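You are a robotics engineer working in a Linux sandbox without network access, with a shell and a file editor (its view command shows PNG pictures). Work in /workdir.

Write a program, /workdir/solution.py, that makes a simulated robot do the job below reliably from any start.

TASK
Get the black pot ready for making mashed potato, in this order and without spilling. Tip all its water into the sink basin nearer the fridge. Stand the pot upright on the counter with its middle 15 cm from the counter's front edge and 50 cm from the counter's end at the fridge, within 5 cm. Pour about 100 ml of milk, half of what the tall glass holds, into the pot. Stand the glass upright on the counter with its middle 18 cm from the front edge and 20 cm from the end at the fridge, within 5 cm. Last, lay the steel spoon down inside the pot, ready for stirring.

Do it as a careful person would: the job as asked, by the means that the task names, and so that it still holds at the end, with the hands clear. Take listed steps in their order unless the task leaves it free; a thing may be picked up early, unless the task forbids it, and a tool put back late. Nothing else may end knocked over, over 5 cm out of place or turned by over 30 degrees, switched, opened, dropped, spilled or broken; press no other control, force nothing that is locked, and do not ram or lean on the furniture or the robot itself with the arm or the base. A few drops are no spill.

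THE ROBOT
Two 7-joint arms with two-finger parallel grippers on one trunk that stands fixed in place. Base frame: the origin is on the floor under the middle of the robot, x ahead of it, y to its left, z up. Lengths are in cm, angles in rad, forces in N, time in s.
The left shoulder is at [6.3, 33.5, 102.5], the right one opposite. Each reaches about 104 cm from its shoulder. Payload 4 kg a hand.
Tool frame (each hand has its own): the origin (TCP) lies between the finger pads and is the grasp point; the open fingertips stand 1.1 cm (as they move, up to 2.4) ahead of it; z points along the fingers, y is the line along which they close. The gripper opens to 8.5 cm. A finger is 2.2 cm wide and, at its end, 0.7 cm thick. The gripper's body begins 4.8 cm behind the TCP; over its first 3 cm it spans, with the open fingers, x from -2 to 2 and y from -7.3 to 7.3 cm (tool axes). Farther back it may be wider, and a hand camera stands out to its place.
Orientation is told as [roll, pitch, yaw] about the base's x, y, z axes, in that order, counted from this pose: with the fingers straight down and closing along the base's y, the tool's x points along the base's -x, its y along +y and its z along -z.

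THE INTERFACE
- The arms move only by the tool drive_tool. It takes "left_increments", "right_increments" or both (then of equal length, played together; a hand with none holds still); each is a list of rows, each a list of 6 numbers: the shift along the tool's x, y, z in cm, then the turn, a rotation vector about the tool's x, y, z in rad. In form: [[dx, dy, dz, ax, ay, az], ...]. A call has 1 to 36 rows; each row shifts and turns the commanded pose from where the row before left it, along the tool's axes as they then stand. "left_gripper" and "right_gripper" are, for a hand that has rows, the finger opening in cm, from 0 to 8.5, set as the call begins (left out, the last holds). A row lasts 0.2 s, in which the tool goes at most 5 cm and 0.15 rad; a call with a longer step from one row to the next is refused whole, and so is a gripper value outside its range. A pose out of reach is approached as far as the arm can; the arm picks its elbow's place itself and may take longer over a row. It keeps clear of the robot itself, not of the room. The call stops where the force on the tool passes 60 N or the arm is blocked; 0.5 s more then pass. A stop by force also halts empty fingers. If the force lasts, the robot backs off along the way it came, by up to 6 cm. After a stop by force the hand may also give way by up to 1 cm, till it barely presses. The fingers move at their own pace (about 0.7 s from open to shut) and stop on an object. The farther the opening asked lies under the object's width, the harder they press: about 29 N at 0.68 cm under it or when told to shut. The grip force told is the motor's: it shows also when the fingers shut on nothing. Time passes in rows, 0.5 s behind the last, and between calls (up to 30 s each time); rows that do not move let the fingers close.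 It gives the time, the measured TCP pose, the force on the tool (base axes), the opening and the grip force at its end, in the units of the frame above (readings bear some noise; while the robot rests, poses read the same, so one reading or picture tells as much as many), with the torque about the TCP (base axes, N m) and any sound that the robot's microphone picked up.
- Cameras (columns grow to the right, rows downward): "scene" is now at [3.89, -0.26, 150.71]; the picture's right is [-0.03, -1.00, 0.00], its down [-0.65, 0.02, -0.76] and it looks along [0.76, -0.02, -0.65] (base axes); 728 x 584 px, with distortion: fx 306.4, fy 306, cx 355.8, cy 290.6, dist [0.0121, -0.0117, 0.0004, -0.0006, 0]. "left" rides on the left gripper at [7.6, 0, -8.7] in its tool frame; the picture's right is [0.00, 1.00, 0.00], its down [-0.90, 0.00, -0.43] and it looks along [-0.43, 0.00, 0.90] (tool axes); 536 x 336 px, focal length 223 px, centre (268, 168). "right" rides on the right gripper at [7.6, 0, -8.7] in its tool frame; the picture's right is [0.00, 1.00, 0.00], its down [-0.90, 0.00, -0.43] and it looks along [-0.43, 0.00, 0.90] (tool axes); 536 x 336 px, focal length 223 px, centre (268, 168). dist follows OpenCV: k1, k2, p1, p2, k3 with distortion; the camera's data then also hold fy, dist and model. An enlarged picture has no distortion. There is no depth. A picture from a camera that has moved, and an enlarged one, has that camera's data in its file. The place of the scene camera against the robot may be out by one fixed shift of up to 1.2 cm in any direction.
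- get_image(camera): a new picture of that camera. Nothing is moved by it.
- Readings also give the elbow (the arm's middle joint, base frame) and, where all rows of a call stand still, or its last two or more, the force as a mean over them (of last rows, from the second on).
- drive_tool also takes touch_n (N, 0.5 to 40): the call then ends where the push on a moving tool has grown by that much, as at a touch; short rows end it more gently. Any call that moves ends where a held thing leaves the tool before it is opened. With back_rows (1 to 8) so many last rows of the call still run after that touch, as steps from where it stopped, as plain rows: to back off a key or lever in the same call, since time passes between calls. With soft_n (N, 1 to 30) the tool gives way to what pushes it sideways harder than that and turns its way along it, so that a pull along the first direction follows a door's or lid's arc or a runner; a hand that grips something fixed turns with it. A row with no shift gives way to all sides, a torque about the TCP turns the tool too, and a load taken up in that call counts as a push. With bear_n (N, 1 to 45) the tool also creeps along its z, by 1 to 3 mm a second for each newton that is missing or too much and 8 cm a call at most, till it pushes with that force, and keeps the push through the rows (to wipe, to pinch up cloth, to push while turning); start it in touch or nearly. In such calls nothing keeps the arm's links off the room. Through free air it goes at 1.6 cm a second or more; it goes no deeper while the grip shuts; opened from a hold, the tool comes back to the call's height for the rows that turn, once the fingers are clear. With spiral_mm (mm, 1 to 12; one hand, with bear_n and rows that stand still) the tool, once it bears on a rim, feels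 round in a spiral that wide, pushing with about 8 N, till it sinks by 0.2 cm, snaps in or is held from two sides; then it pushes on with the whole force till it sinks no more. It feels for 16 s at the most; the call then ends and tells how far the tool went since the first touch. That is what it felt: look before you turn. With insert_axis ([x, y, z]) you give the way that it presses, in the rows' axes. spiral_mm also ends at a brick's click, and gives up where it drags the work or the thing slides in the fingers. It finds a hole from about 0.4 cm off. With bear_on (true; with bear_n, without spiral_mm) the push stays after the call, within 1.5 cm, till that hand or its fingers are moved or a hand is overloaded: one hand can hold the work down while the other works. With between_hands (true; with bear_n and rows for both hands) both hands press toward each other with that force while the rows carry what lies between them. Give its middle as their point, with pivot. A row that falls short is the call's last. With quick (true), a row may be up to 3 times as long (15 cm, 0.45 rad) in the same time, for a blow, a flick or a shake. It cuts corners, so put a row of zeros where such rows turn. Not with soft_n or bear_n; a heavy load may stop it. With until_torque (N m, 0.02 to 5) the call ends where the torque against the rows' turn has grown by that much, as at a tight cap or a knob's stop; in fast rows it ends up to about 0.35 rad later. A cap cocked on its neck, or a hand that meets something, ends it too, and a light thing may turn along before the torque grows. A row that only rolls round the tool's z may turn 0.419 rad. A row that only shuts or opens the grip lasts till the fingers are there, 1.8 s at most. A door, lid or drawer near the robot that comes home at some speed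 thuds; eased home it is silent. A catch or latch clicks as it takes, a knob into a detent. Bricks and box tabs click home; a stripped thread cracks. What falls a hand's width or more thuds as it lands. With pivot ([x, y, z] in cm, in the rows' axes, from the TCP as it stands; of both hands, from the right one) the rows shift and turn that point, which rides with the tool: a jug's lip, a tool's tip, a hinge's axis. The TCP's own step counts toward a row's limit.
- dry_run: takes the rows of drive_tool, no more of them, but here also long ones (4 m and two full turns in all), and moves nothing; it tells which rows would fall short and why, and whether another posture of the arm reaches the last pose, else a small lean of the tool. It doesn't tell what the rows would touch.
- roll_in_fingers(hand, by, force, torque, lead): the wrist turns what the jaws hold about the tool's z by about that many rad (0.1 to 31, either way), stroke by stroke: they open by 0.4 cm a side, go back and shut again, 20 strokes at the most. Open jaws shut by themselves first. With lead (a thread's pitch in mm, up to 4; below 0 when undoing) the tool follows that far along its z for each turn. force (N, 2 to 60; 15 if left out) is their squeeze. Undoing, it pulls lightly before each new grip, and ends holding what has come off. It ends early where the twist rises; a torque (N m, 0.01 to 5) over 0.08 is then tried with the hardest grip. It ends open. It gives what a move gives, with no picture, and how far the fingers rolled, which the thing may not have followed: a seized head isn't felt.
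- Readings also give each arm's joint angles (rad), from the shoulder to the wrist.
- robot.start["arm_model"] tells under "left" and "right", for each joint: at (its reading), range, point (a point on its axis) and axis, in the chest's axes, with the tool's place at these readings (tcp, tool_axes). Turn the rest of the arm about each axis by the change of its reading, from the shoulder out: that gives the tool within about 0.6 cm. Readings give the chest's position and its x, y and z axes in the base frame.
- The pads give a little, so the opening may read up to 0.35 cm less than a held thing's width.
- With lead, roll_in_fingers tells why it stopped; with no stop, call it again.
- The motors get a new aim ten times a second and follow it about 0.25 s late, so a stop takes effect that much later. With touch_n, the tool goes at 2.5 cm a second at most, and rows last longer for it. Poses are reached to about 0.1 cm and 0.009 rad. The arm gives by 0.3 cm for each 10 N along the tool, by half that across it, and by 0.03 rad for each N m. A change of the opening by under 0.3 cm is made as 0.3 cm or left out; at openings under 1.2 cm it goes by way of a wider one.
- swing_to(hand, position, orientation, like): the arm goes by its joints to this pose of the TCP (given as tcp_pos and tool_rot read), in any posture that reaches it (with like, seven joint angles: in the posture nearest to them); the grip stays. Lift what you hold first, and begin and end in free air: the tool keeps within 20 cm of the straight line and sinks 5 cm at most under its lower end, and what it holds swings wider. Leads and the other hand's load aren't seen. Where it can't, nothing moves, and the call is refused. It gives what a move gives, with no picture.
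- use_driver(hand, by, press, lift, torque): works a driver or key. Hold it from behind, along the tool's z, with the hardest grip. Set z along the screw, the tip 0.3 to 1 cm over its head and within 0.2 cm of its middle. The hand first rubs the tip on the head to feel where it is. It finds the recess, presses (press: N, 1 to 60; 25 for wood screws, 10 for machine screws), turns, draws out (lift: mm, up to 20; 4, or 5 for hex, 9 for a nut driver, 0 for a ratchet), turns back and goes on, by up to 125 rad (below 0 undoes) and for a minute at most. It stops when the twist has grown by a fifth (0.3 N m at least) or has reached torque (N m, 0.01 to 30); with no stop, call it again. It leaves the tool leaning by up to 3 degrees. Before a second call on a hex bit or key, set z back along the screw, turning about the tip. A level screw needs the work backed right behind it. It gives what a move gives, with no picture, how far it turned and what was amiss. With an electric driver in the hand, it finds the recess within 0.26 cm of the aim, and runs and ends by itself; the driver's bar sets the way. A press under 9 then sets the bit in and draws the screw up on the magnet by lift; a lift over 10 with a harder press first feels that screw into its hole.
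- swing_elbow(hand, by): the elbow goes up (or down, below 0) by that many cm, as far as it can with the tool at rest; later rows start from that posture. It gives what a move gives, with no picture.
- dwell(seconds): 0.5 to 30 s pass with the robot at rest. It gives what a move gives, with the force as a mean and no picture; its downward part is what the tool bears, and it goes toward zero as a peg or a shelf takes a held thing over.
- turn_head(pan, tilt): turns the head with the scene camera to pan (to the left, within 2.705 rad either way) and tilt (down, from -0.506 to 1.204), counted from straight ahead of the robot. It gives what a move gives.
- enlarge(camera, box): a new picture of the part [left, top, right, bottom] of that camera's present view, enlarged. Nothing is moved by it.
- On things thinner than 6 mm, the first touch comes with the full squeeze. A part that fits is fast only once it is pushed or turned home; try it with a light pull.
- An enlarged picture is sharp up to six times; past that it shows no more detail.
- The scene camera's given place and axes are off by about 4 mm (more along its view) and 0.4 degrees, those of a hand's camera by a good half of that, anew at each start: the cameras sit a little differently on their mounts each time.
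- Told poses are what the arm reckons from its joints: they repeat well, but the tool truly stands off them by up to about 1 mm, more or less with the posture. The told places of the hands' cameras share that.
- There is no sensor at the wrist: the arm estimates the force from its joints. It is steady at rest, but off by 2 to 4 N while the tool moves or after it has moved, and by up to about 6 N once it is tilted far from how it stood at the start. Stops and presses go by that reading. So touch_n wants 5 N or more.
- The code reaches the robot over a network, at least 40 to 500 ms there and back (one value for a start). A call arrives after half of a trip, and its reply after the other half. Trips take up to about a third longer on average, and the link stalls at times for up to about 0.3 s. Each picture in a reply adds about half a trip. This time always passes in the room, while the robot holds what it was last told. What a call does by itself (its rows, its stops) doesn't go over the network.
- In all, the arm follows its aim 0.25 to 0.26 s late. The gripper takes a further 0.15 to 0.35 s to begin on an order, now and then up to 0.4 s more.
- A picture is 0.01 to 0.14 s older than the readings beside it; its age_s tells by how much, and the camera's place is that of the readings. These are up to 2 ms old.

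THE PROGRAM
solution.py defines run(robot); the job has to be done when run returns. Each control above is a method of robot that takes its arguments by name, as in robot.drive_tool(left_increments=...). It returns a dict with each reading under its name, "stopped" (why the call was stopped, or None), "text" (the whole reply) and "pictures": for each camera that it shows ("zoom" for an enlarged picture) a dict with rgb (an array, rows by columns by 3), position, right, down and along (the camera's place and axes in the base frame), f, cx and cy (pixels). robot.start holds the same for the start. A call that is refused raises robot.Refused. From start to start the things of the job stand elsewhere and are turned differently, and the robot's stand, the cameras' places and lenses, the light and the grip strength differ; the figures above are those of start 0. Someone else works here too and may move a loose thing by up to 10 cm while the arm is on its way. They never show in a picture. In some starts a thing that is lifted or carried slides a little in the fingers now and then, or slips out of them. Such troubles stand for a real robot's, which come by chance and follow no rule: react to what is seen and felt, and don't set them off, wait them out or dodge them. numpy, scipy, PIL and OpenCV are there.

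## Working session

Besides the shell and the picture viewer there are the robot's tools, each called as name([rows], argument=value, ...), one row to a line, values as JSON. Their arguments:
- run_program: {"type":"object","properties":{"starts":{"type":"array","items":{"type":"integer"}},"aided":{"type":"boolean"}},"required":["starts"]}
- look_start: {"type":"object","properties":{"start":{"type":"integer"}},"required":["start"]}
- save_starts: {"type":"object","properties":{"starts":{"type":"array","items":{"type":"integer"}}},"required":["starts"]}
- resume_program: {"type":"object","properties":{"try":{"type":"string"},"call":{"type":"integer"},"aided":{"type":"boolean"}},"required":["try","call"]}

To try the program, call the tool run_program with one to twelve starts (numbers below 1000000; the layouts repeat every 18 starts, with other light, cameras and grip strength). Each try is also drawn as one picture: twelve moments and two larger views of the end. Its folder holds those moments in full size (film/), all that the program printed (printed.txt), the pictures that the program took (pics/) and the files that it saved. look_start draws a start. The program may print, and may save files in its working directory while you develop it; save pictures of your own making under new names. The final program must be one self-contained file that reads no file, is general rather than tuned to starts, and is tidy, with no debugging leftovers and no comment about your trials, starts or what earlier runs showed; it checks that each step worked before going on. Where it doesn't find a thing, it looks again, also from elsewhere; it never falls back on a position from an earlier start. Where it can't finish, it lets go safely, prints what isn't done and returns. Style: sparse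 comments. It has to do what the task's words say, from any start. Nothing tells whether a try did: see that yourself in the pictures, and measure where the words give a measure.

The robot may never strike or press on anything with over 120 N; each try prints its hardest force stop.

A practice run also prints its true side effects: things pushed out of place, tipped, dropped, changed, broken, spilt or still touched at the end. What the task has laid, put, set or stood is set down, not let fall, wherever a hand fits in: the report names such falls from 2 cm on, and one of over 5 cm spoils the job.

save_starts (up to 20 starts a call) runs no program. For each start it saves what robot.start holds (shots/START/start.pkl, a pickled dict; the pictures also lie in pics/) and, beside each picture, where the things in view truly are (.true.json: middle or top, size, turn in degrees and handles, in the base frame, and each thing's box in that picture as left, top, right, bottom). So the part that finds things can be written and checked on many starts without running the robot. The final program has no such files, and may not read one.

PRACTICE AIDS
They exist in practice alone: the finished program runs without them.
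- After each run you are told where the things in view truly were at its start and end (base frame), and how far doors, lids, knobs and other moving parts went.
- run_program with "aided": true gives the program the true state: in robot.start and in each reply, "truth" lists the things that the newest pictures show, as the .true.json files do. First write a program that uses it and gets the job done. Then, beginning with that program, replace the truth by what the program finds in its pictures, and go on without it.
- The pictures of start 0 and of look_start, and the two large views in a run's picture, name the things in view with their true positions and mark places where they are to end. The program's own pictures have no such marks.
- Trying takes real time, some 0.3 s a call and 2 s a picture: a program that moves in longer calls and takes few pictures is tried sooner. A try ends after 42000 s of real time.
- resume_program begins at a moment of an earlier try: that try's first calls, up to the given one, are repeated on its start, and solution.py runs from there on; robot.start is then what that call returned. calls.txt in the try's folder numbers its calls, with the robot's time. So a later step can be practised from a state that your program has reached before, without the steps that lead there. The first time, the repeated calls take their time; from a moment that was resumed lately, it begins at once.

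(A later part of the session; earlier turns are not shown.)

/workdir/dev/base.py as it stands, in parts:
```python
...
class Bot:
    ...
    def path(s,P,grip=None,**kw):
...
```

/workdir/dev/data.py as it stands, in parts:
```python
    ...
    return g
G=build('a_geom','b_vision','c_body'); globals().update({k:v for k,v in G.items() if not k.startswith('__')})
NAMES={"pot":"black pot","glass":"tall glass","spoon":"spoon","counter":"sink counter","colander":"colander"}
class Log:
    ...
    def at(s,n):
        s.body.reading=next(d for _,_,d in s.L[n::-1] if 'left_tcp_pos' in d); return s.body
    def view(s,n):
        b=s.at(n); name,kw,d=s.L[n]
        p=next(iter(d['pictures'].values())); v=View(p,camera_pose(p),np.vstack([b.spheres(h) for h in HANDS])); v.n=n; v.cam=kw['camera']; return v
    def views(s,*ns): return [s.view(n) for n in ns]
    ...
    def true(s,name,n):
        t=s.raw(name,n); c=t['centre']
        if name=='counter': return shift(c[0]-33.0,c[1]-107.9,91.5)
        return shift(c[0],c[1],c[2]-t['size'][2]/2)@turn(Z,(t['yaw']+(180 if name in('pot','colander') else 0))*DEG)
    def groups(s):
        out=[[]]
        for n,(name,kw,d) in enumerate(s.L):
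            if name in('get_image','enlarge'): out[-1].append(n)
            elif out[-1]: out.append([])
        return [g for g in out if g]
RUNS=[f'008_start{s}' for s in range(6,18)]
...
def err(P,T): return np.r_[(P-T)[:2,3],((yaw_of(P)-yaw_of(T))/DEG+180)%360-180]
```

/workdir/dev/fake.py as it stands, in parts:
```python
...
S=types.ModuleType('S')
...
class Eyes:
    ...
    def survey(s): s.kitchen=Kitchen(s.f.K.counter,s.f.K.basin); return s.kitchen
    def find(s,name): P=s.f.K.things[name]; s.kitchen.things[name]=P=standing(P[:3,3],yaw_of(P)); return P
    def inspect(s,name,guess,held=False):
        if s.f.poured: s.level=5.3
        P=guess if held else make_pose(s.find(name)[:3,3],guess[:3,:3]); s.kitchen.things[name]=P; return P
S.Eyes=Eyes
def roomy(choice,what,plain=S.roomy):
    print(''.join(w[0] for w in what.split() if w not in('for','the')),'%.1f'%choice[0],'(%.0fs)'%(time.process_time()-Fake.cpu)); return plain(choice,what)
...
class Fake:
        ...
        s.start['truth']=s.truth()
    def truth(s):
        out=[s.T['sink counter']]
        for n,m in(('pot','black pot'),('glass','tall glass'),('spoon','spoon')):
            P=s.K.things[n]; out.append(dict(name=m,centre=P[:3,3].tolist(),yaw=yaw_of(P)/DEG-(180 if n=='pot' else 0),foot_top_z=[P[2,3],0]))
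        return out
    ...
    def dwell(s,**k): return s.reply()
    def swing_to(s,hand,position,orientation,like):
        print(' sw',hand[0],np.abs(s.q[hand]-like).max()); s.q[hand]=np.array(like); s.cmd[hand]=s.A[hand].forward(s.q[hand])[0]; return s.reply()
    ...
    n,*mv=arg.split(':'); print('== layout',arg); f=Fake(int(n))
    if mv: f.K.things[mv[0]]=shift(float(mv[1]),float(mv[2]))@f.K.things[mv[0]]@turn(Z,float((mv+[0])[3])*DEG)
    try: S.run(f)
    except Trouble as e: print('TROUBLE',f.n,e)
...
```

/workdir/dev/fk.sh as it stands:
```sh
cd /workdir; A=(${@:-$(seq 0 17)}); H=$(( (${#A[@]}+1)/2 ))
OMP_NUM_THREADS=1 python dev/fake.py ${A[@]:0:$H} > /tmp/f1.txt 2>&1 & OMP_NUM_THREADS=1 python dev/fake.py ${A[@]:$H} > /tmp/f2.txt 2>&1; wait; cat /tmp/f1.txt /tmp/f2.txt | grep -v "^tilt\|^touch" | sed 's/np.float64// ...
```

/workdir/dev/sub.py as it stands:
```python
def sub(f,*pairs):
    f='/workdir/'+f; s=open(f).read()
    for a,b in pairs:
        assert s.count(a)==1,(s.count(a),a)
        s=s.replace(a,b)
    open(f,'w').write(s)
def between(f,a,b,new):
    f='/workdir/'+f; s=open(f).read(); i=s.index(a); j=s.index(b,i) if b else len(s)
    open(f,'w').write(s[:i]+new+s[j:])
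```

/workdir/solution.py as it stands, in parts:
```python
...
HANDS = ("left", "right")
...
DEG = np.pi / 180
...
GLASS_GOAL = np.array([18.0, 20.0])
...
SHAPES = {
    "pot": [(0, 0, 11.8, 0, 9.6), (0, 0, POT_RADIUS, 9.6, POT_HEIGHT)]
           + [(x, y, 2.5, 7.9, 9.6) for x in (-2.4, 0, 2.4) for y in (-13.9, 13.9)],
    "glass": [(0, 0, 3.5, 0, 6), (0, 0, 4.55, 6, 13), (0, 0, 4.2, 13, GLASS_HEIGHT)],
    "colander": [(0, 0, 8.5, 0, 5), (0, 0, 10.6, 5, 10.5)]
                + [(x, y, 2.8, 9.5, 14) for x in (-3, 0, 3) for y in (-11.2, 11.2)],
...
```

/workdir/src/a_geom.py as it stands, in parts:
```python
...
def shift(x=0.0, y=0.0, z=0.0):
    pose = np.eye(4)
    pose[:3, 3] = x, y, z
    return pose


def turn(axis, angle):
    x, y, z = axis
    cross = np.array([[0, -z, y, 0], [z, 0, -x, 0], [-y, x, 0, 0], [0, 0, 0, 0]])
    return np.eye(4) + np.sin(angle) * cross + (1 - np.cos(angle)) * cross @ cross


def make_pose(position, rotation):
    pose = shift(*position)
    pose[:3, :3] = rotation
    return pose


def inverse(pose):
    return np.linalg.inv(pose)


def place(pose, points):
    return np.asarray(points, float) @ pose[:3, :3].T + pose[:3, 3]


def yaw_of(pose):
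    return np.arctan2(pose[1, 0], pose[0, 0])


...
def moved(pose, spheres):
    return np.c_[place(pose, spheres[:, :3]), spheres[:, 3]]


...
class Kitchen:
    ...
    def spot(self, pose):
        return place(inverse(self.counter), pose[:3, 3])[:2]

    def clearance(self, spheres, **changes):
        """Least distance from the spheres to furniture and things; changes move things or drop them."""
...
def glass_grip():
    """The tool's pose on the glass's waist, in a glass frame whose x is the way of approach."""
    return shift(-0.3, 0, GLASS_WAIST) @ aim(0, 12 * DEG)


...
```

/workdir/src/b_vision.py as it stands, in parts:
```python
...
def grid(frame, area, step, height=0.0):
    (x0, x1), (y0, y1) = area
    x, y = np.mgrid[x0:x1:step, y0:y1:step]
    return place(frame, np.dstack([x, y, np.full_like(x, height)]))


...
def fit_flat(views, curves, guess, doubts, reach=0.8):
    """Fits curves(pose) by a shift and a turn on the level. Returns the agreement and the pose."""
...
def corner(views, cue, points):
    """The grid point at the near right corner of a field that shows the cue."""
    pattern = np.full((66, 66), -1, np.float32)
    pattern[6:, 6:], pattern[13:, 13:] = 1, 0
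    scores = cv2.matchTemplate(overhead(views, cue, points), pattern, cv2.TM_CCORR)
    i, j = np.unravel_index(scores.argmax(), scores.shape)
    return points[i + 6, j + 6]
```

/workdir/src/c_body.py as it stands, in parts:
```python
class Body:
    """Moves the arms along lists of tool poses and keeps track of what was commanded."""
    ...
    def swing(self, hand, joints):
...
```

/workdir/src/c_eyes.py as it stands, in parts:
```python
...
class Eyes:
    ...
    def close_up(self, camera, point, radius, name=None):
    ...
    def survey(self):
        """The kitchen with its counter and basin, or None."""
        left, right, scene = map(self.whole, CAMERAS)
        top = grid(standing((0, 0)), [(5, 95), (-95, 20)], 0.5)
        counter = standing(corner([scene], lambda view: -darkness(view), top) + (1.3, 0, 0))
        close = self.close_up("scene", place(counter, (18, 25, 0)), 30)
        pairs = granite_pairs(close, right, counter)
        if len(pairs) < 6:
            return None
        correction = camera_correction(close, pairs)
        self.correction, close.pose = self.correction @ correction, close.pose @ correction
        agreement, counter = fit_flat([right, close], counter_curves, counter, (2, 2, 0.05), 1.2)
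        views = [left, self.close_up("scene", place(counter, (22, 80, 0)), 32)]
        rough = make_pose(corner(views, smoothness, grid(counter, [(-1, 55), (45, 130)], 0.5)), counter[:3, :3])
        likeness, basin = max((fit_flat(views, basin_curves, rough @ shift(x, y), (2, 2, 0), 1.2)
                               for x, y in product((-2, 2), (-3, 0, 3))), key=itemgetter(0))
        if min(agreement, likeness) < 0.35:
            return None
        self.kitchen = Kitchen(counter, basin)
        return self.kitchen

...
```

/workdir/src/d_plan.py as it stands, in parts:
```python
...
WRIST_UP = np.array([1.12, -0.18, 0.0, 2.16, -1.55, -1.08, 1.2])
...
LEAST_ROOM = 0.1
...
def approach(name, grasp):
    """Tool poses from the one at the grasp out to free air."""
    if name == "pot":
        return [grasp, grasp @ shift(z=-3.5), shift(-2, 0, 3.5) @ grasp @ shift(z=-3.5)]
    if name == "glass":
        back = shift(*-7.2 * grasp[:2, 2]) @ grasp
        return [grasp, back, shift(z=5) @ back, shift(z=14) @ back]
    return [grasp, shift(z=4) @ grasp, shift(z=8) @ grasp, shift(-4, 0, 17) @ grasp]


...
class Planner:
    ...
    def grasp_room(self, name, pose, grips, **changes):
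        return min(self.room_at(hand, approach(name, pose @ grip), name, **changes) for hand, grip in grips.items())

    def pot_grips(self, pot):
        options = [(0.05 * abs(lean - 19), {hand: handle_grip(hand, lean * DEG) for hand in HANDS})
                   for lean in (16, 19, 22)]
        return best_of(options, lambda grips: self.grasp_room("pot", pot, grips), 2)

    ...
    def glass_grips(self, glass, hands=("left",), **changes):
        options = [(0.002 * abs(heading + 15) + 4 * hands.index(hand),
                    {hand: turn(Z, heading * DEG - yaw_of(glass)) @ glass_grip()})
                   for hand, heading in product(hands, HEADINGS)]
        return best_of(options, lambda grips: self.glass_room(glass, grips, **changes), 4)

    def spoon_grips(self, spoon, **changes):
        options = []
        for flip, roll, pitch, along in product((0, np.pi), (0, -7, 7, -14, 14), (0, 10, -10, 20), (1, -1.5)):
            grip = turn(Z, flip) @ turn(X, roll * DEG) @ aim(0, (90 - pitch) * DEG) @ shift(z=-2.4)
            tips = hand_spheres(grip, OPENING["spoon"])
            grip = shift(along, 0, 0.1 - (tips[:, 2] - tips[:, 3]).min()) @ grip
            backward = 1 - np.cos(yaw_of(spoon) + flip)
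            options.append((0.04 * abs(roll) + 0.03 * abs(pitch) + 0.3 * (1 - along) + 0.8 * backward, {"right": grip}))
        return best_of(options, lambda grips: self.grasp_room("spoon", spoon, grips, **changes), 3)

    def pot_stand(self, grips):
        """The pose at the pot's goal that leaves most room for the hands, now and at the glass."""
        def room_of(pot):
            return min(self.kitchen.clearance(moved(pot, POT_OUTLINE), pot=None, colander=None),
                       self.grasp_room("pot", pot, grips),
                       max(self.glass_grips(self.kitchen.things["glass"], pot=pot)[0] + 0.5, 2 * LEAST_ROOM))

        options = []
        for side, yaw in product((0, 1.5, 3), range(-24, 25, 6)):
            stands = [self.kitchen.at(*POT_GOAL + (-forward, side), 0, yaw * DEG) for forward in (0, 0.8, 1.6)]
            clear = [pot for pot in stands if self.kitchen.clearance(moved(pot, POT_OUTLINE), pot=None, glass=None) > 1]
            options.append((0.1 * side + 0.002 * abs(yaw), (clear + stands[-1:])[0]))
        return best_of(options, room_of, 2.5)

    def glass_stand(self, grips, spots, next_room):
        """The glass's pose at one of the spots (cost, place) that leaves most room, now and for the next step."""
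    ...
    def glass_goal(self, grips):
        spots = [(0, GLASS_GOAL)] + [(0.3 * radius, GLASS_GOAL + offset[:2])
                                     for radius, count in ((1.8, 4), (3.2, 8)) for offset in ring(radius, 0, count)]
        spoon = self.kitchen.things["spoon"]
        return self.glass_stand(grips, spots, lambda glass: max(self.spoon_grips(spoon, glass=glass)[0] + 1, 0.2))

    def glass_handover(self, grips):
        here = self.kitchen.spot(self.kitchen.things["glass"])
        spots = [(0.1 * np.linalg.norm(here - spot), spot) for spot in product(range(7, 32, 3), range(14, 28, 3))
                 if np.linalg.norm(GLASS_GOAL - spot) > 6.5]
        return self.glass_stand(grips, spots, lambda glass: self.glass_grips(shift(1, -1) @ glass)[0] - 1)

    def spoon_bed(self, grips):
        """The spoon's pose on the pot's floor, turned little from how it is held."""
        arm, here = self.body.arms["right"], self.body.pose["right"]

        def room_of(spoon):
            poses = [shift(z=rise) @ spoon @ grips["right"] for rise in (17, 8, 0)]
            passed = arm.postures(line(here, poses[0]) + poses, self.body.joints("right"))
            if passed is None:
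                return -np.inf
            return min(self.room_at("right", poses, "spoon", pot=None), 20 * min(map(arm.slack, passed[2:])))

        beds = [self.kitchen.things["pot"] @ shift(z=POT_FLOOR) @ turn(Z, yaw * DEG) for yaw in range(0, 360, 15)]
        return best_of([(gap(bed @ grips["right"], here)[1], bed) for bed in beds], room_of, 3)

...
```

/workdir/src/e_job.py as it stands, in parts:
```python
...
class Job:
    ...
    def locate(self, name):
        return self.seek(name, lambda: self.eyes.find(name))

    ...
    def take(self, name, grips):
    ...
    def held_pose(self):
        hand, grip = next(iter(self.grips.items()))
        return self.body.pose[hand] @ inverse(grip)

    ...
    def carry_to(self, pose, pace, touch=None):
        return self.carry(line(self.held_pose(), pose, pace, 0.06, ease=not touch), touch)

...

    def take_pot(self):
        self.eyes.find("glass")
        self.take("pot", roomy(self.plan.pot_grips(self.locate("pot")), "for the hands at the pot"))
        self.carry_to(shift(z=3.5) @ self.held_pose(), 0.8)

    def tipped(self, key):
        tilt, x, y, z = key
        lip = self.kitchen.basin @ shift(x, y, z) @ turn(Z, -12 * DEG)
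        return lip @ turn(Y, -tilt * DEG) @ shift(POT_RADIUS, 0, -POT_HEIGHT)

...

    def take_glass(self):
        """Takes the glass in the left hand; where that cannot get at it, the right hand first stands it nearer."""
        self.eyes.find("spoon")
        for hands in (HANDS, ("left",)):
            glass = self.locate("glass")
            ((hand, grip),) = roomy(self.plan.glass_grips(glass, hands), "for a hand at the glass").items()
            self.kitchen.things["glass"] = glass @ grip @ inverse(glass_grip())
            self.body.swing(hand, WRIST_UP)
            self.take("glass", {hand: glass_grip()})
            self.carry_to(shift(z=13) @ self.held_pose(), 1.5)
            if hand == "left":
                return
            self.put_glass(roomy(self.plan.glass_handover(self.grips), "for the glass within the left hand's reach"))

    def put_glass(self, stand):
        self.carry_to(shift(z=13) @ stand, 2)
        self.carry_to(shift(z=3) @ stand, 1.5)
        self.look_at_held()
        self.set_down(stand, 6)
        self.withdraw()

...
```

```bash
cd /workdir; cat > /tmp/a.py <<'E'
import sys; sys.path.insert(0,'dev')
from sub import *
sub('src/d_plan.py',
('return [grasp, shift(z=4) @ grasp, shift(z=8) @ grasp, shift(-4, 0, 17) @ grasp]','return [shift(-back, 0, rise) @ grasp for back, rise in ((0, 0), (0, 4), (0, 8), (2.5, 12.5), (5, 17))]'),
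('product((0, 1.5, 3), range','product((0, 1.3, 2.6), range'),
('(0.1 * side + 0.002','(0.2 * side + 0.002'),
('[0] + 1, 0.2))','[0], 2 * LEAST_ROOM))'),
('[0] + 0.5, 2 * LEAST_ROOM))','[0], 2 * LEAST_ROOM))'),
('@ glass)[0] - 1)','@ glass)[0])'),
)
E
python /tmp/a.py; bash dev/fk.sh 3 6 8 14 15 6:glass:6:-5 2:glass:3:-8 8:glass:3:7 15:glass:0:6 0:pot:0:-9 0:pot:-5:6:15 14:spoon:6:0 0:spoon:5:8 7:spoon:0:-4
```

```text
layout 3|hap 2.1|paip 1.6 (3s)| sw l 0.45| sw r 0.76|ahag 1.6| sw l 2.45|gaip 2.5| sw l 2.45|has 2.5|hop 3.4|Done.|arm 2.8 slack 0.13 [13.4 52.6] [18. 20.]|
layout 6|hap 3.3|paip 0.2|ahag 3.2| sw r 2.59|gwlhr 1.8 (1s)| sw r 2.58|ahag 1.7| sw l 2.57|gaip 2.0 (1s)| sw l 2.46|has 3.1|hop 3.0|Done.|arm 2.8 slack 0.08 [13.4 50. ] [16.2 20. ]|
layout 8|hap 3.3|paip 0.9 (3s)|ahag 0.9| sw l 2.50|gaip 3.2| sw l 2.45|has 3.2|hop 3.0|Done.|arm 4.4 slack 0.18 [13.4 52.6] [18. 20.]|
layout 14| sw r 0.59|hap 3.3|paip 2.4 (3s)|ahag 3.0| sw l 2.43|gaip 1.8 (2s)| sw l 2.45|has 1.8|hop 5.9|Done.|arm 1.6 slack 0.17 [13.4 52.6] [16.2 20. ]|
layout 15|hap 2.9|paip 1.4 (3s)|ahag 1.4| sw l 2.41|gaip 2.0| sw l 2.44|has 2.0|hop 2.9|Done.|arm 1.8 slack 0.13 [13.4 52.6] [18. 20.]|
layout 6:glass:6:-5|hap 3.3|paip 0.2|ahag 3.2| sw r 2.59|gwlhr 1.8 (1s)| sw r 2.51|ahag 1.7| sw l 2.57|gaip 2.0 (1s)| sw l 2.46|has 3.1|hop 3.0|Done.|arm 2.8 slack 0.08 [13.4 50. ] [16.2 20. ]|
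layout 2:glass:3:-8|hap 3.3|paip 0.2|ahag 3.9| sw r 2.59|gwlhr 2.6 (1s)| sw r 2.46|ahag 2.4| sw l 2.56|gaip 3.7| sw l 2.45|has 3.7|hop 2.9|Done.|arm 3.6 slack 0.16 [13.4 50. ] [18. 20.]|
layout 8:glass:3:7|hap 0.1|Trouble while trying to tip the water into the sink: there is no clear way for the right arm|hap 0.1 (1s)|Trouble while trying to tip the water into the sink: there is no clear way for the right arm|hap 0.1 (1s)|Trouble while trying to tip the water into the sink: there is no clear way for the right arm|hap 0.1 (2s)|Trouble while trying to tip the water into the sink: there is no clear way for the right arm|hap 0.1 (2s)|Trouble while trying to tip the water into the sink: there is no clear way for the right arm|hap 0.1 (3s)|Trouble while trying to tip the water into the sink: there is no clear way for the right arm|Not done: tip the water into the sink; stand the pot at its place; pour the milk into the pot; stand the glass at its place; lay the spoon in the pot; clear the hands and check the result|arm 7.4 slack 0.18 [13.5 57.5] [12.7 36.7]|
layout 15:glass:0:6|hap -inf|Trouble while trying to tip the water into the sink: there is no room for the hands at the pot|hap -inf|Trouble while trying to tip the water into the sink: there is no room for the hands at the pot|hap -inf|Trouble while trying to tip the water into the sink: there is no room for the hands at the pot|hap -inf|Trouble while trying to tip the water into the sink: there is no room for the hands at the pot|hap -inf|Trouble while trying to tip the water into the sink: there is no room for the hands at the pot|hap -inf|Trouble while trying to tip the water into the sink: there is no room for the hands at the pot|Not done: tip the water into the sink; stand the pot at its place; pour the milk into the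 pot; stand the glass at its place; lay the spoon in the pot; clear the hands and check the result|arm 4.1 slack 0.19 [13.5 57.5] [15. 34.9]|
layout 0:pot:0:-9|hap -inf|Trouble while trying to tip the water into the sink: there is no room for the hands at the pot|hap -inf|Trouble while trying to tip the water into the sink: there is no room for the hands at the pot|hap -inf|Trouble while trying to tip the water into the sink: there is no room for the hands at the pot|hap -inf|Trouble while trying to tip the water into the sink: there is no room for the hands at the pot|hap -inf|Trouble while trying to tip the water into the sink: there is no room for the hands at the pot|hap -inf|Trouble while trying to tip the water into the sink: there is no room for the hands at the pot|Not done: tip the water into the sink; stand the pot at its place; pour the milk into the pot; stand the glass at its place; lay the spoon in the pot; clear the hands and check the result|arm 11.0 slack 0.19 [13.5 48.5] [21.9 26.7]|
layout 0:pot:-5:6:15|hap 2.1|paip 2.1 (2s)| sw l 0.57|ahag 2.1| sw l 2.45|gaip 2.8| sw l 2.45|has 2.8|hop 3.5| sw r 0.45|Done.|arm 3.2 slack 0.19 [13.4 50. ] [18. 20.]|
layout 14:spoon:6:0| sw r 0.59|hap 3.3|paip 2.4 (3s)|ahag 3.0| sw l 2.43|gaip 0.2 (3s)| sw l 2.45|has -inf|Trouble while trying to lay the spoon in the pot: there is no room for the hand at the spoon|has -inf (1s)|Trouble while trying to lay the spoon in the pot: there is no room for the hand at the spoon|has -inf (1s)|Trouble while trying to lay the spoon in the pot: there is no room for the hand at the spoon|has -inf (1s)|Trouble while trying to lay the spoon in the pot: there is no room for the hand at the spoon|has -inf (1s)|Trouble while trying to lay the spoon in the pot: there is no room for the hand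 at the spoon|has -inf (2s)|Trouble while trying to lay the spoon in the pot: there is no room for the hand at the spoon|Not done: lay the spoon in the pot; clear the hands and check the result|arm 4.2 slack 0.17 [13.4 52.6] [18. 20.]|
layout 0:spoon:5:8|hap 3.3|paip 2.1 (2s)| sw l 0.41|ahag 2.1| sw l 2.45|gaip 1.7 (4s)| sw l 2.45|has 1.7|hop 3.8| sw r 0.49|Done.|arm 1.8 slack 0.19 [13.4 50. ] [14.8 20. ]|
layout 7:spoon:0:-4|hap 3.3|paip 2.6|ahag 3.2| sw l 2.49|gaip 2.4| sw l 2.45|has 2.9|hop 2.9|Done.|arm 4.4 slack 0.16 [13.4 50. ] [18. 20.]|
```

```bash
cd /workdir; sed -i "s/G=build('a_geom','b_vision','c_body')/G=build('a_geom','b_vision','c_body','c_eyes')/" dev/data.py; cat > dev/replay.py <<'E'
"""Serves logged pictures to the real Eyes."""
from data import *
class Replay:
    def __init__(s,run):
        s.l=Log(run); s.start=s.l.L[0][2]; s.body=Body(s); s.eyes=Eyes(s.body); s.used=[]
    def go(s,g):
        s.g=g; s.body.reading=s.l.at(g[0]).reading; s.used=[]
    def pick(s,camera,box):
        def d(n):
            b=s.l.L[n][1].get('box') or [0,0,*s.start['pictures'][camera]['rgb'].shape[1::-1]]; return np.abs(np.subtract(b,box)).sum()
        ns=[n for n in s.g if s.l.L[n][1]['camera']==camera]
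        if not ns: 
            p=dict(s.start['pictures'][camera]); p['position']=[1e4,0,0]; return {'pictures':{'zoom':p,camera:p}}
        n=min(ns,key=d); s.used.append(n); p=next(iter(s.l.L[n][2]['pictures'].values())); return {'pictures':{'zoom':p,camera:p}}
    def get_image(s,camera): return s.pick(camera,[0,0,*s.start['pictures'][camera]['rgb'].shape[1::-1]])
    def enlarge(s,camera,box): return s.pick(camera,box)
E
cat > /tmp/t.py <<'E'
import sys,time; sys.path.insert(0,'dev')
from replay import *
plain=G['match']; last=[]
def m(*a): r=plain(*a); last.append(r[0]); return r
G['match']=m
for run in RUNS:
    r=Replay(run); g=r.l.groups()[0]; r.go(g); t=time.time(); K=r.eyes.survey()
    print(run,err(K.counter,r.l.true('counter',g[2])),K.spot(K.basin),'%.1fs'%(time.time()-t))
    for name in('pot','glass','spoon','colander'):
        r.go(g); t=time.time(); last.clear(); P=r.eyes.find(name)
        print('   ',name,None if P is None else K.spot(P) if name=='colander' else err(P,r.l.true(name,g[-1])),np.sort(last[:-1])[::-1][:3],'%.2f'%last[-1],r.used,'%.1fs'%(time.time()-t),'%.2f'%r.eyes.level*(name=='glass'))
E
python /tmp/t.py
```

```text
008_start6 [-0.   -0.51 -0.02] [11.64 76.84] 1.4s
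    pot [-0.07 -0.2  -0.05] [0.57 0.1  0.05] 0.79 [3, 4, 8, 9, 11, 8] 1.6s 
    glass [ -0.08  -0.3  -73.  ] [0.48 0.08 0.06] 0.63 [3, 4, 6, 9, 11, 10] 3.0s 8.09
    spoon [-0.15 -0.39 -0.14] [0.6  0.27 0.22] 0.64 [3, 4, 6, 9, 13, 12] 2.1s 
    colander [38.06 54.87] [0.41] 0.59 [3, 4, 8, 9, 11, 8] 0.5s 
008_start7 [-0.14  0.18 -0.03] [11.18 76.72] 1.4s
    pot [-0.13  0.26 -0.08] [0.65 0.15 0.08] 0.81 [3, 4, 7, 9, 11, 8] 1.5s 
    glass [ -0.09   0.17 179.  ] [0.49 0.1  0.09] 0.56 [3, 4, 6, 9, 11, 10] 3.1s 8.06
    spoon [-0.06  0.39  0.42] [0.46 0.26 0.21] 0.65 [3, 4, 6, 9, 13, 12] 2.0s 
    colander [38.3  54.66] [0.61] 0.62 [3, 4, 7, 9, 11, 8] 0.5s 
008_start8 [ 0.29 -0.35  0.13] [11.26 77.01] 1.4s
    pot [0.05 0.27 0.03] [0.62 0.14 0.09] 0.79 [3, 4, 7, 9, 11, 8] 1.5s 
    glass [  0.19   0.04 158.  ] [0.56 0.09 0.09] 0.64 [3, 4, 6, 9, 11, 10] 3.0s 8.09
    spoon [ 0.07 -0.19  0.76] [0.53 0.21 0.17] 0.60 [3, 4, 6, 13, 12] 1.9s 
    colander [38.53 54.86] [0.61] 0.61 [3, 4, 7, 9, 11, 8] 0.5s 
008_start9 [ 0.09 -0.31  0.04] [11.29 76.8 ] 1.3s
    pot [ 0.05 -0.12  0.12] [0.58 0.07 0.06] 0.78 [3, 4, 7, 9, 11, 8] 1.4s 
    glass [  0.06  -0.28 -32.  ] [0.49 0.11 0.07] 0.65 [3, 4, 6, 9, 11, 10] 2.9s 8.08
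    spoon [ 0.12 -0.22  0.8 ] [0.55 0.31 0.26] 0.67 [3, 4, 6, 9, 13, 12] 2.0s 
    colander [38.3  54.56] [0.57] 0.60 [3, 4, 7, 9, 11, 8] 0.5s 
008_start10 [ 0.08  0.36 -0.04] [11.42 78.35] 1.4s
    pot [-0.13  0.13 -0.51] [0.57 0.06 0.03] 0.72 [3, 4, 7, 9, 11, 8] 1.5s 
    glass [  0.14   0.16 -45.  ] [0.57 0.13 0.09] 0.64 [3, 4, 6, 9, 11, 10] 2.9s 8.08
    spoon [-0.42  0.32 -0.55] [0.43 0.2  0.2 ] 0.52 [3, 4, 6, 13, 12] 1.9s 
    colander [38.32 54.28] [0.6] 0.66 [3, 4, 7, 9, 11, 8] 0.5s 
008_start11 [-0.18 -0.31 -0.37] [11.09 77.05] 1.4s
    pot [-0.07  0.17 -0.3 ] [0.7  0.11 0.06] 0.80 [3, 4, 7, 9, 11, 8] 1.4s 
    glass [ -0.15   0.14 111.  ] [0.53 0.13 0.09] 0.60 [3, 4, 6, 9, 11, 10] 2.9s 8.09
    spoon [-0.15 -0.21 -0.17] [0.66 0.34 0.19] 0.69 [3, 4, 6, 9, 13, 12] 2.0s 
    colander [38.03 55.06] [0.55] 0.61 [3, 4, 7, 9, 11, 8] 0.5s 
008_start12 [0.01 0.22 0.16] [11.64 75.91] 1.3s
    pot [ 0.09 -0.11 -0.02] [0.58 0.12 0.09] 0.79 [3, 4, 7, 9, 11, 8] 1.5s 
    glass [ -0.05   0.03 -91.  ] [0.47 0.09 0.07] 0.65 [3, 4, 6, 9, 11, 10] 2.9s 8.07
    spoon [-0.09 -0.04  0.3 ] [0.62 0.27 0.21] 0.72 [3, 4, 6, 9, 13, 12] 2.0s 
    colander [38.44 54.07] [0.57] 0.65 [3, 4, 7, 9, 11, 8] 0.5s 
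008_start13 [-0.14 -0.39 -0.2 ] [11.09 76.92] 1.4s
    pot [-0.16 -0.01 -0.26] [0.59 0.09 0.06] 0.78 [3, 4, 7, 9, 11, 8] 1.5s 
    glass [-0.01 -0.29 83.  ] [0.49 0.12 0.09] 0.63 [3, 4, 6, 9, 11, 10] 3.0s 8.09
    spoon [-0.08 -0.38  0.71] [0.51 0.25 0.23] 0.63 [3, 4, 6, 9, 13, 12] 2.0s 
    colander [38.19 54.91] [0.57] 0.63 [3, 4, 7, 9, 11, 8] 0.5s 
008_start14 [ 0.12 -0.16  0.17] [11.66 76.89] 1.4s
    pot [-0.04  0.14  0.03] [0.52 0.12 0.03] 0.77 [4, 5, 8, 10, 12, 9] 1.6s 
    glass [ -0.01   0.05 -22.  ] [0.45 0.08 0.07] 0.63 [4, 5, 7, 10, 12, 11] 3.1s 8.08
    spoon [ 0.    0.02 -0.85] [0.35 0.29 0.16] 0.48 [4, 5, 7, 10, 14, 13] 2.0s 
    colander [38.36 54.68] [0.49] 0.57 [4, 5, 8, 10, 12, 9] 0.5s 
008_start15 [-0.01 -0.2  -0.04] [11.19 76.42] 1.4s
    pot [-0.05 -0.37 -0.18] [0.64 0.1  0.09] 0.80 [3, 4, 7, 9, 11, 8] 1.6s 
    glass [-0.01 -0.34 33.  ] [0.57 0.09 0.09] 0.64 [3, 4, 6, 9, 11, 10] 3.0s 8.04
    spoon [-0.64 -0.16 -0.02] [0.44 0.21 0.19] 0.59 [3, 4, 6, 13, 12] 2.0s 
    colander [38.31 54.41] [0.62] 0.63 [3, 4, 7, 9, 11, 8] 0.5s 
008_start16 [ 0.07  0.22 -0.15] [10.82 78.4 ] 1.3s
    pot [-0.04 -0.08 -0.16] [0.72 0.14 0.09] 0.75 [3, 4, 7, 9, 11, 8] 1.5s 
    glass [ 0.03  0.02 35.  ] [0.58 0.14 0.08] 0.66 [3, 4, 6, 9, 11, 10] 3.0s 8.10
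    spoon [-0.32  0.14 -0.74] [0.63 0.33 0.24] 0.71 [3, 4, 6, 9, 13, 12] 2.0s 
    colander [38.11 54.25] [0.65] 0.65 [3, 4, 7, 9, 11, 8] 0.5s 
008_start17 [0.03 0.27 0.  ] [11.51 78.29] 1.3s
    pot [ 0.2  -0.02 -0.05] [0.54 0.09 0.03] 0.79 [3, 4, 7, 9, 11, 8] 1.5s 
    glass [ 0.05  0.1  56.  ] [0.46 0.1  0.07] 0.57 [3, 4, 6, 9, 11, 10] 2.9s 8.10
    spoon [0.04 0.26 0.4 ] [0.59 0.17 0.15] 0.65 [3, 4, 6, 13, 12] 1.8s 
    colander [38.34 54.2 ] [0.52] 0.60 [3, 4, 7, 9, 11, 8] 0.5s 
```

```bash
cd /workdir; grep "TRUE spoon" runs/008_start17/printed.txt | head -8; cat > /tmp/a.py <<'E'
import sys; sys.path.insert(0,'dev')
from sub import *
sub('src/c_eyes.py',('''        views = [left, self.close_up("scene", place(counter, (22, 80, 0)), 32)]
        rough = make_pose(corner(views, smoothness, grid(counter, [(-1, 55), (45, 130)], 0.5)), counter[:3, :3])
        likeness, basin = max((fit_flat(views, basin_curves,''','''        sink = self.close_up("scene", place(counter, (22, 80, 0)), 32)
        rough = make_pose(corner([left, sink], smoothness, grid(counter, [(-1, 55), (45, 130)], 0.5)), counter[:3, :3])
        likeness, basin = max((fit_flat([sink], basin_curves,'''))
sub('src/d_plan.py',
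('def pot_grips(self, pot):','def pot_grips(self, pot, **changes):'),
('self.grasp_room("pot", pot, grips), 2)','self.grasp_room("pot", pot, grips, **changes), 2)'),
('product((0, np.pi), (0, -7, 7, -14, 14), (0, 10, -10, 20), (1, -1.5))','product((0, np.pi), range(-28, 29, 7), range(-20, 31, 10), (1, -1.5))'))
between('src/d_plan.py','    def glass_handover','    def spoon_bed','''    def glass_aside(self, grips):
        """A pose nearby at which the left hand can take the glass and both can take the pot."""
        def next_room(glass):
            return min(self.glass_grips(shift(1, -1) @ glass)[0], self.pot_grips(things["pot"], glass=glass)[0])

        things = self.kitchen.things
        here = self.kitchen.spot(things["glass"])
        spots = [(0.1 * np.linalg.norm(here - spot), spot) for spot in product(range(7, 32, 3), range(11, 28, 3))
                 if np.linalg.norm(GLASS_GOAL - spot) > 6.5]
        return self.glass_stand(grips, spots, next_room)

''')
between('src/e_job.py','    def take_pot','    def tipped','''    def take_pot(self):
        self.eyes.find("glass")
        pot = self.locate("pot")
        if self.plan.pot_grips(pot)[0] < 0.7 < self.plan.pot_grips(pot, glass=None)[0]:
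            self.move_glass_aside()
        self.take("pot", roomy(self.plan.pot_grips(pot), "for the hands at the pot"))
        self.carry_to(shift(z=3.5) @ self.held_pose(), 0.8)

''')
between('src/e_job.py','    def take_glass','    def put_glass','''    def lift_glass(self, hands):
        glass = self.kitchen.things["glass"]
        ((hand, grip),) = roomy(self.plan.glass_grips(glass, hands), "for a hand at the glass").items()
        self.kitchen.things["glass"] = glass @ grip @ inverse(glass_grip())
        self.body.swing(hand, WRIST_UP)
        self.take("glass", {hand: glass_grip()})
        self.carry_to(shift(z=13) @ self.held_pose(), 1.5)

    def move_glass_aside(self):
        self.lift_glass(HANDS)
        self.put_glass(roomy(self.plan.glass_aside(self.grips), "to stand the glass aside"))
        self.locate("glass")

    def take_glass(self):
        self.eyes.find("spoon")
        if self.plan.glass_grips(self.locate("glass"))[1] is None:
            self.move_glass_aside()
        self.lift_glass(("left",))

''')
sub('dev/fake.py',
("        if s.f.poured: s.level=5.3\n","        if s.f.poured: s.level=5.3\n        if s.f.mv and s.f.mv[0]==name: s.f.nudge()\n"),
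("    def truth(s):",'''    def nudge(s):
        name,*a=s.mv; s.mv=None; K=s.K; P=K.things[name]
        if len(a)>1: K.things[name]=shift(float(a[0]),float(a[1]))@P@turn(Z,float((a+[0])[2])*DEG); return
        rng=np.random.default_rng(int(a[0])); sp={'pot':POT_OUTLINE,'glass':BULK['glass'],'spoon':np.array([[x,0,1,r] for x,_,r,_,_ in SHAPES['spoon']])}[name]
        while True:
            d=rng.uniform(4,10)*turn(Z,rng.uniform(0,7))[:2,0]; Q=shift(*d)@P@turn(Z,rng.uniform(-.3,.3)); x,y=K.spot(Q)
            if K.clearance(moved(Q,sp),**{name:None})>1 and x>dict(pot=9,glass=4,spoon=4)[name] and 3<y<65 and (name!='spoon' or place(inverse(K.counter)@Q,sp[:,:3])[:,:2].min()>0): break
        print(d,K.spot(Q),int(yaw_of(Q)/DEG)); K.things[name]=Q
    def truth(s):'''),
("    if mv: f.K.things[mv[0]]=shift(float(mv[1]),float(mv[2]))@f.K.things[mv[0]]@turn(Z,float((mv+[0])[3])*DEG)\n","    f.mv=mv; S.ATTEMPTS=2\n"))
E
python /tmp/a.py; bash dev/fk.sh $(for n in $(seq 0 17); do for t in pot glass spoon; do echo $n:$t:$n; done; done) | sed 's/Trouble while trying to [a-z ]*: //g; s/| sw . [0-9.]*//g; s/the [a-z]* is not where it was seen before|//' > /tmp/mc.txt; cat /tmp/mc.txt | cut -c1-210
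```

```text
   TRUE spoon [46.1, -49.2, 92.4] 158.0 0
   TRUE spoon [47.6, -48.1, 92.4] 159.0 16
   TRUE spoon [52.8, -43.9, 92.4] 161.0 17

layout 0:pot:0|hap 3.3|[-2.4 7.4] [11.1 64.9] 1|hap 5.8|paip 2.1 (2s)|ahag 2.1|gaip 2.8|has 2.8|hop 3.5|Done.|arm 3.3 slack 0.19 [13.4 50. ] [18. 20.]|
layout 0:glass:0|hap 3.3|paip 2.1 (2s)|ahag 2.1|[ 3.4 -2.3] [25.3 24.4] 69|ahag 2.9|gaip 2.8|has 2.8|hop 3.5|Done.|arm 3.3 slack 0.19 [13.4 50. ] [18. 20.]|
layout 0:spoon:0|hap 3.3|paip 2.1 (2s)|ahag 2.1|gaip 2.8|has 2.8|[-2.4 7.4] [16.2 13.4] 176|has 0.4 (1s)|hop 6.5|Done.|arm 2.9 slack 0.19 [13.4 50. ] [18. 20.]|
layout 1:pot:1|hap 3.3|[-1.4 5. ] [12.1 62.5] 25|hap 2.1|paip 2.7 (1s)|ahag 2.7|gaip 3.5|has 3.5|hop 3.1|Done.|arm 2.3 slack 0.17 [13.4 50. ] [18. 20.]|
layout 1:glass:1|hap 3.3|paip 2.7 (1s)|ahag 2.7|[ 2.2 -3.5] [ 8.3 24.7] -71|ahag 3.6|gaip 3.5|has 3.5|hop 3.1|Done.|arm 4.1 slack 0.17 [13.4 50. ] [18. 20.]|
layout 1:spoon:1|hap 3.3|paip 2.7 (1s)|ahag 2.7|gaip 3.5|has 3.5|[6.6 2.6] [24.1 8.2] -163|has 2.1|hop 3.8|Done.|arm 2.5 slack 0.17 [13.4 50. ] [18. 20.]|
layout 2:pot:2|hap 3.3|[-2.8 4.8] [10.7 62.3] 27|hap 2.1|paip 2.5 (1s)|ahag 2.6|gaip 3.7|has 3.7|hop 2.9|Done.|arm 2.7 slack 0.18 [13.4 51.3] [18. 20.]|
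layout 2:glass:2|hap 3.3|paip 2.5 (1s)|ahag 2.5|[-2.8 4.8] [26.2 30.6] 134|ahag 0.8|gaip 3.7|has 3.7|hop 2.9|Done.|arm 4.4 slack 0.01 [13.4 51.3] [18. 20.]|
layout 2:spoon:2|hap 3.3|paip 2.5 (1s)|ahag 2.5|gaip 3.7|has 3.7|[4.8 1.9] [14.3 6.9] 151|has 3.3|hop 4.3|Done.|arm 4.2 slack 0.18 [13.4 51.3] [18. 20.]|
layout 3:pot:3|hap 2.1|[-0.4 4.5] [13.1 62. ] 27|hap 1.2|paip 1.6 (3s)|ahag 1.6|gaip 2.5|has 2.5|hop 3.4|Done.|arm 1.2 slack 0.13 [13.4 52.6] [18. 20.]|
layout 3:glass:3|hap 2.1|paip 1.6 (3s)|ahag 1.6|[-0.4 4.5] [22. 32.8] -129|ahag 1.5|gaip 2.5|has 2.5|hop 3.4|Done.|arm 2.8 slack 0.13 [13.4 52.6] [18. 20.]|
layout 3:spoon:3|hap 2.1|paip 1.6 (3s)|ahag 1.6|gaip 2.5|has 2.5|[-0.4 4.5] [21.3 10.2] -151|has 1.8|hop 6.5|Done.|arm 1.8 slack 0.13 [13.4 52.6] [18. 20.]|
layout 4:pot:4|hap 3.3|[-2. -4.] [11.5 53.5] 12|hap 6.4|paip 2.7|ahag 2.7|gaip 2.2|has 2.8|hop 3.5|Done.|arm 3.8 slack 0.10 [13.4 50. ] [18. 20.]|
layout 4:glass:4|hap 3.3|paip 2.7|ahag 2.7|[-8.7 -4.1] [26.5 17.2] -65|ahag 4.5|gaip 2.2|has 2.8|hop 3.5|Done.|arm 4.4 slack 0.10 [13.4 50. ] [18. 20.]|
layout 4:spoon:4|hap 3.3|paip 2.7|ahag 2.7|gaip 2.2|has 2.8|[-8.7 -4.1] [15. 3.8] 6|has 3.0|hop 2.8|Done.|arm 3.8 slack 0.10 [13.4 50. ] [18. 20.]|
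layout 5:pot:5|hap 3.3|[-1.5 -9.9] [12. 47.6] 7|hap 1.3|there is no clear way for the right arm|Not done: tip the water into the sink; stand the pot at its place; pour the milk into the pot; stand the glass at 
layout 5:glass:5|hap 3.3|paip 3.4 (1s)|ahag 3.6|[ 7.1 -5.2] [15.1 19.6] -41|ahag 4.3|gaip 2.8|has 2.8|hop 3.7|Done.|arm 4.4 slack 0.18 [13.4 50. ] [18. 20.]|
layout 5:spoon:5|hap 3.3|paip 3.4 (1s)|ahag 3.6|gaip 2.8|has 2.8|[5.3 2.1] [18.7 5.6] 176|has 2.6|hop 3.5|Done.|arm 2.9 slack 0.18 [13.4 50. ] [18. 20.]|
layout 6:pot:6|hap 3.3|[-3.6 5. ] [ 9.9 62.5] 30|hap 2.1|paip 0.2|ahag 3.2|tsga 1.8 (2s)|ahag 1.8|gaip 2.0 (1s)|has 3.1|hop 3.0|Done.|arm 2.6 slack 0.08 [13.4 50. ] [16.2 20. ]|
layout 6:glass:6|hap 3.3|paip 0.2|ahag 3.2|[-5.3 4.9] [20.3 20.8] 68|ahag 1.7|gaip 2.0 (1s)|has 3.1|hop 3.0|Done.|arm 4.4 slack 0.08 [13.4 50. ] [16.2 20. ]|
layout 6:spoon:6|hap 3.3|paip 0.2|ahag 3.2|tsga 1.8 (2s)|ahag 1.7|gaip 2.0 (1s)|has 3.1|[3.4 2.2] [ 8.7 16. ] 82|has 3.0 (1s)|hop 5.7|Done.|arm 2.8 slack 0.08 [13.4 50. ] [16.2 20. ]|
layout 7:pot:7|hap 3.3|[-2.7 4.6] [10.8 62.1] 29|hap 1.9|paip 2.6|ahag 3.2|gaip 2.2|has 2.2|hop 3.6|Done.|arm 1.9 slack 0.16 [13.4 50. ] [18. 20.]|
layout 7:glass:7|hap 3.3|paip 2.6|ahag 3.2|[ 7.8 -0. ] [17.2 22.1] -169|ahag 1.6|gaip 2.2|has 2.2|hop 3.6|Done.|arm 2.2 slack 0.16 [13.4 50. ] [18. 20.]|
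layout 7:spoon:7|hap 3.3|paip 2.6|ahag 3.2|gaip 2.2|has 2.2|[-2.7 4.6] [20.4 13.5] -149|has -inf (1s)|there is no room for the hand at the spoon|Not done: lay the spoon in the pot; clear the hands and check the
layout 8:pot:8|hap 3.3|[-0.8 6.8] [12.7 64.3] 8|hap 3.0|paip 0.9 (3s)|ahag 0.9|gaip 3.2|has 3.2|hop 3.0|Done.|arm 5.7 slack 0.18 [13.4 52.6] [18. 20.]|
layout 8:glass:8|hap 3.3|paip 0.9 (3s)|ahag 0.9|[ 8.6 -1.7] [18.3 28. ] -161|ahag 1.3|gaip 3.2|has 3.2|hop 3.0|Done.|arm 4.4 slack 0.18 [13.4 52.6] [18. 20.]|
layout 8:spoon:8|hap 3.3|paip 0.9 (3s)|ahag 0.9|gaip 3.2|has 3.2|[4.8 3.5] [16.3 13.2] -2|has 0.6 (1s)|hop 6.5|Done.|arm 4.4 slack 0.18 [13.4 52.6] [18. 20.]|
layout 9:pot:9|hap 3.3|[-2.8 -5.5] [10.7 52. ] 16|hap 6.4|paip 2.5|ahag 2.5|gaip 2.8|has 2.8|hop 2.9|Done.|arm 3.5 slack 0.18 [13.4 50. ] [18. 20.]|
layout 9:glass:9|hap 3.3|paip 2.5|ahag 2.5|[-3.9 8.4] [27.2 32.7] 35|ahag 1.4|tsga 2.3|ahag 2.0|gaip 2.8|has 2.8|hop 2.9|Done.|arm 3.5 slack 0.11 [13.4 50. ] [18. 20.]|
layout 9:spoon:9|hap 3.3|paip 2.5|ahag 2.5|gaip 2.8|has 2.8|[-3.9 8.4] [15.7 14.4] -179|has 0.2 (1s)|hop 6.5|Done.|arm 0.5 slack 0.18 [13.4 50. ] [18. 20.]|
layout 10:pot:10|hap 3.3|[-4.4 -2.1] [ 9.1 55.4] 4|hap 4.0|paip 4.3|ahag 4.6|gaip 2.9|has 2.9|hop 2.9|Done.|arm 3.6 slack 0.16 [13.4 50. ] [18. 20.]|
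layout 10:glass:10|hap 3.3|paip 4.3|ahag 4.6|[-4.4 -2.1] [ 4.5 20.8] 32|ahag 4.0|gaip 2.9|has 2.9|hop 2.9|Done.|arm 3.6 slack 0.16 [13.4 50. ] [18. 20.]|
layout 10:spoon:10|hap 3.3|paip 4.3|ahag 4.6|gaip 2.9|has 2.9|[-4.4 -2.1] [11.4 3.1] 0|has 2.4|hop 3.2|Done.|arm 3.6 slack 0.16 [13.4 50. ] [18. 20.]|
layout 11:pot:11|hap 3.3|[-4.5 -1.7] [ 9. 55.8] 20|hap 5.2|paip 2.5 (1s)|ahag 2.7|gaip 3.0|has 3.0|hop 3.9|Done.|arm 5.4 slack 0.18 [13.4 51.3] [18. 20.]|
layout 11:glass:11|hap 3.3|paip 2.5 (1s)|ahag 2.7|[-0.2 -8.7] [ 4.6 21. ] -110|ahag 5.3|gaip 3.0|has 3.0|hop 3.9|Done.|arm 4.4 slack 0.18 [13.4 51.3] [18. 20.]|
layout 11:spoon:11|hap 3.3|paip 2.5 (1s)|ahag 2.7|gaip 3.0|has 3.0|[-4.5 -1.7] [15.6 4.1] -32|has 3.1|hop 3.2|Done.|arm 4.4 slack 0.18 [13.4 51.3] [18. 20.]|
layout 12:pot:12|hap 3.3|[-3.9 3.2] [ 9.6 60.7] 7|hap 6.4|paip 2.6 (1s)|ahag 2.6|gaip 3.5|has 3.5|hop 3.2|Done.|arm 5.8 slack 0.08 [13.4 51.3] [18. 20.]|
layout 12:glass:12|hap 3.3|paip 2.6 (1s)|ahag 2.6|[5.2 1.9] [30.4 27.9] 80|ahag 1.9|gaip 3.5|has 3.5|hop 3.2|Done.|arm 4.4 slack 0.08 [13.4 51.3] [18. 20.]|
layout 12:spoon:12|hap 3.3|paip 2.6 (1s)|ahag 2.6|gaip 3.5|has 3.5|[-3.9 3.2] [ 4.6 13.5] 83|has 4.2|hop 3.2|Done.|arm 4.4 slack 0.08 [13.4 51.3] [18. 20.]|
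layout 13:pot:13|hap 3.3|[-4.5 0.3] [ 9. 57.8] 27|hap 2.9|paip 2.4 (2s)|ahag 2.4|gaip 2.7|has 3.9|hop 2.9|Done.|arm 4.3 slack 0.18 [13.4 51.3] [18. 20.]|
layout 13:glass:13|hap 3.3|paip 2.4 (2s)|ahag 2.4|[ 8.8 -2.7] [35.6 24.6] -72|ahag 3.7|gaip 2.7|has 3.9|hop 2.9|Done.|arm 3.8 slack 0.18 [13.4 51.3] [18. 20.]|
layout 13:spoon:13|hap 3.3|paip 2.4 (2s)|ahag 2.4|gaip 2.7|has 3.9|[4.8 2.9] [13. 8.4] 161|has 3.4|hop 5.7|Done.|arm 4.2 slack 0.18 [13.4 51.3] [18. 20.]|
layout 14:pot:14|hap 3.3|[-2. -8.9] [11.5 48.6] 18|ahag 1.4|tsga 2.6 (1s)|hap 2.9|paip 3.6|ahag 3.8|gaip 2.6 (4s)|has 2.6 (1s)|hop 3.7|Done.|arm 3.9 slack 0.17 [13.4 50. ] [16.2 20. ]|
layout 14:glass:14|hap 3.3|paip 2.4 (3s)|ahag 3.0|[-7.3 5.2] [ 6.1 32. ] 28|ahag 1.8|gaip 2.6 (3s)|has 2.6 (1s)|hop 3.6|Done.|arm 3.9 slack 0.17 [13.4 52.6] [16.2 20. ]|
layout 14:spoon:14|hap 3.3|paip 2.4 (3s)|ahag 3.0|gaip 2.6 (3s)|has 2.6 (1s)|[-7.3 5.2] [22.6 23.9] 92|has 0.2 (1s)|hop 3.0|Done.|arm 0.2 slack 0.17 [13.4 52.6] [16.2 20. ]|
layout 15:pot:15|hap 2.9|[-2.8 -3.2] [10.7 54.3] 4|ahag 0.5|tsga 3.0 (1s)|hap 5.1|paip 2.4 (3s)|ahag 2.4|gaip 2.0 (1s)|has 2.0|hop 3.1|Done.|arm 2.1 slack 0.13 [13.4 52.6] [18. 20.]|
layout 15:glass:15|hap 2.9|paip 1.4 (3s)|ahag 1.4|[ 6.9 -4.4] [21.9 24.5] -38|ahag 3.8|gaip 2.0|has 2.0|hop 2.9|Done.|arm 1.8 slack 0.13 [13.4 52.6] [18. 20.]|
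layout 15:spoon:15|hap 2.9|paip 1.4 (3s)|ahag 1.4|gaip 2.0|has 2.0|[ 6.9 -4.4] [25.2 3.6] -12|has 3.1|hop 3.3|Done.|arm 1.2 slack 0.13 [13.4 52.6] [18. 20.]|
layout 16:pot:16|hap 3.3|[-2.2 -5.7] [11.3 51.8] 0|hap 6.5|paip 2.6|ahag 2.6|gaip 3.1|has 3.1|hop 3.8|Done.|arm 5.2 slack 0.18 [13.4 50. ] [18. 20.]|
layout 16:glass:16|hap 3.3|paip 2.6|ahag 2.6|[-7.3 0.9] [20.7 24.8] -48|ahag 1.5|gaip 3.1|has 3.1|hop 3.9|Done.|arm 4.4 slack 0.18 [13.4 50. ] [18. 20.]|
layout 16:spoon:16|hap 3.3|paip 2.6|ahag 2.6|gaip 3.1|has 3.1|[-7.3 0.9] [8.6 3.4] -6|has 2.7|hop 3.5|Done.|arm 4.4 slack 0.18 [13.4 50. ] [18. 20.]|
layout 17:pot:17|hap 3.3|[0.4 6.2] [13.9 63.7] 13|hap 2.2|paip 4.3|ahag 4.8|gaip 3.1|has 3.7|hop 2.9|Done.|arm 5.7 slack 0.16 [13.4 50. ] [18. 20.]|
layout 17:glass:17|hap 3.3|paip 4.3|ahag 4.8|[0.4 6.2] [ 5. 28.6] -59|ahag 2.4|gaip 3.1|has 3.7|hop 2.9|Done.|arm 4.4 slack 0.16 [13.4 50. ] [18. 20.]|
layout 17:spoon:17|hap 3.3|paip 4.3|ahag 4.8|gaip 3.1|has 3.7|[3.9 8.2] [12.9 12. ] 159|has 2.8|hop 6.5|Done.|arm 4.4 slack 0.18 [13.4 50. ] [18. 20.]|
```

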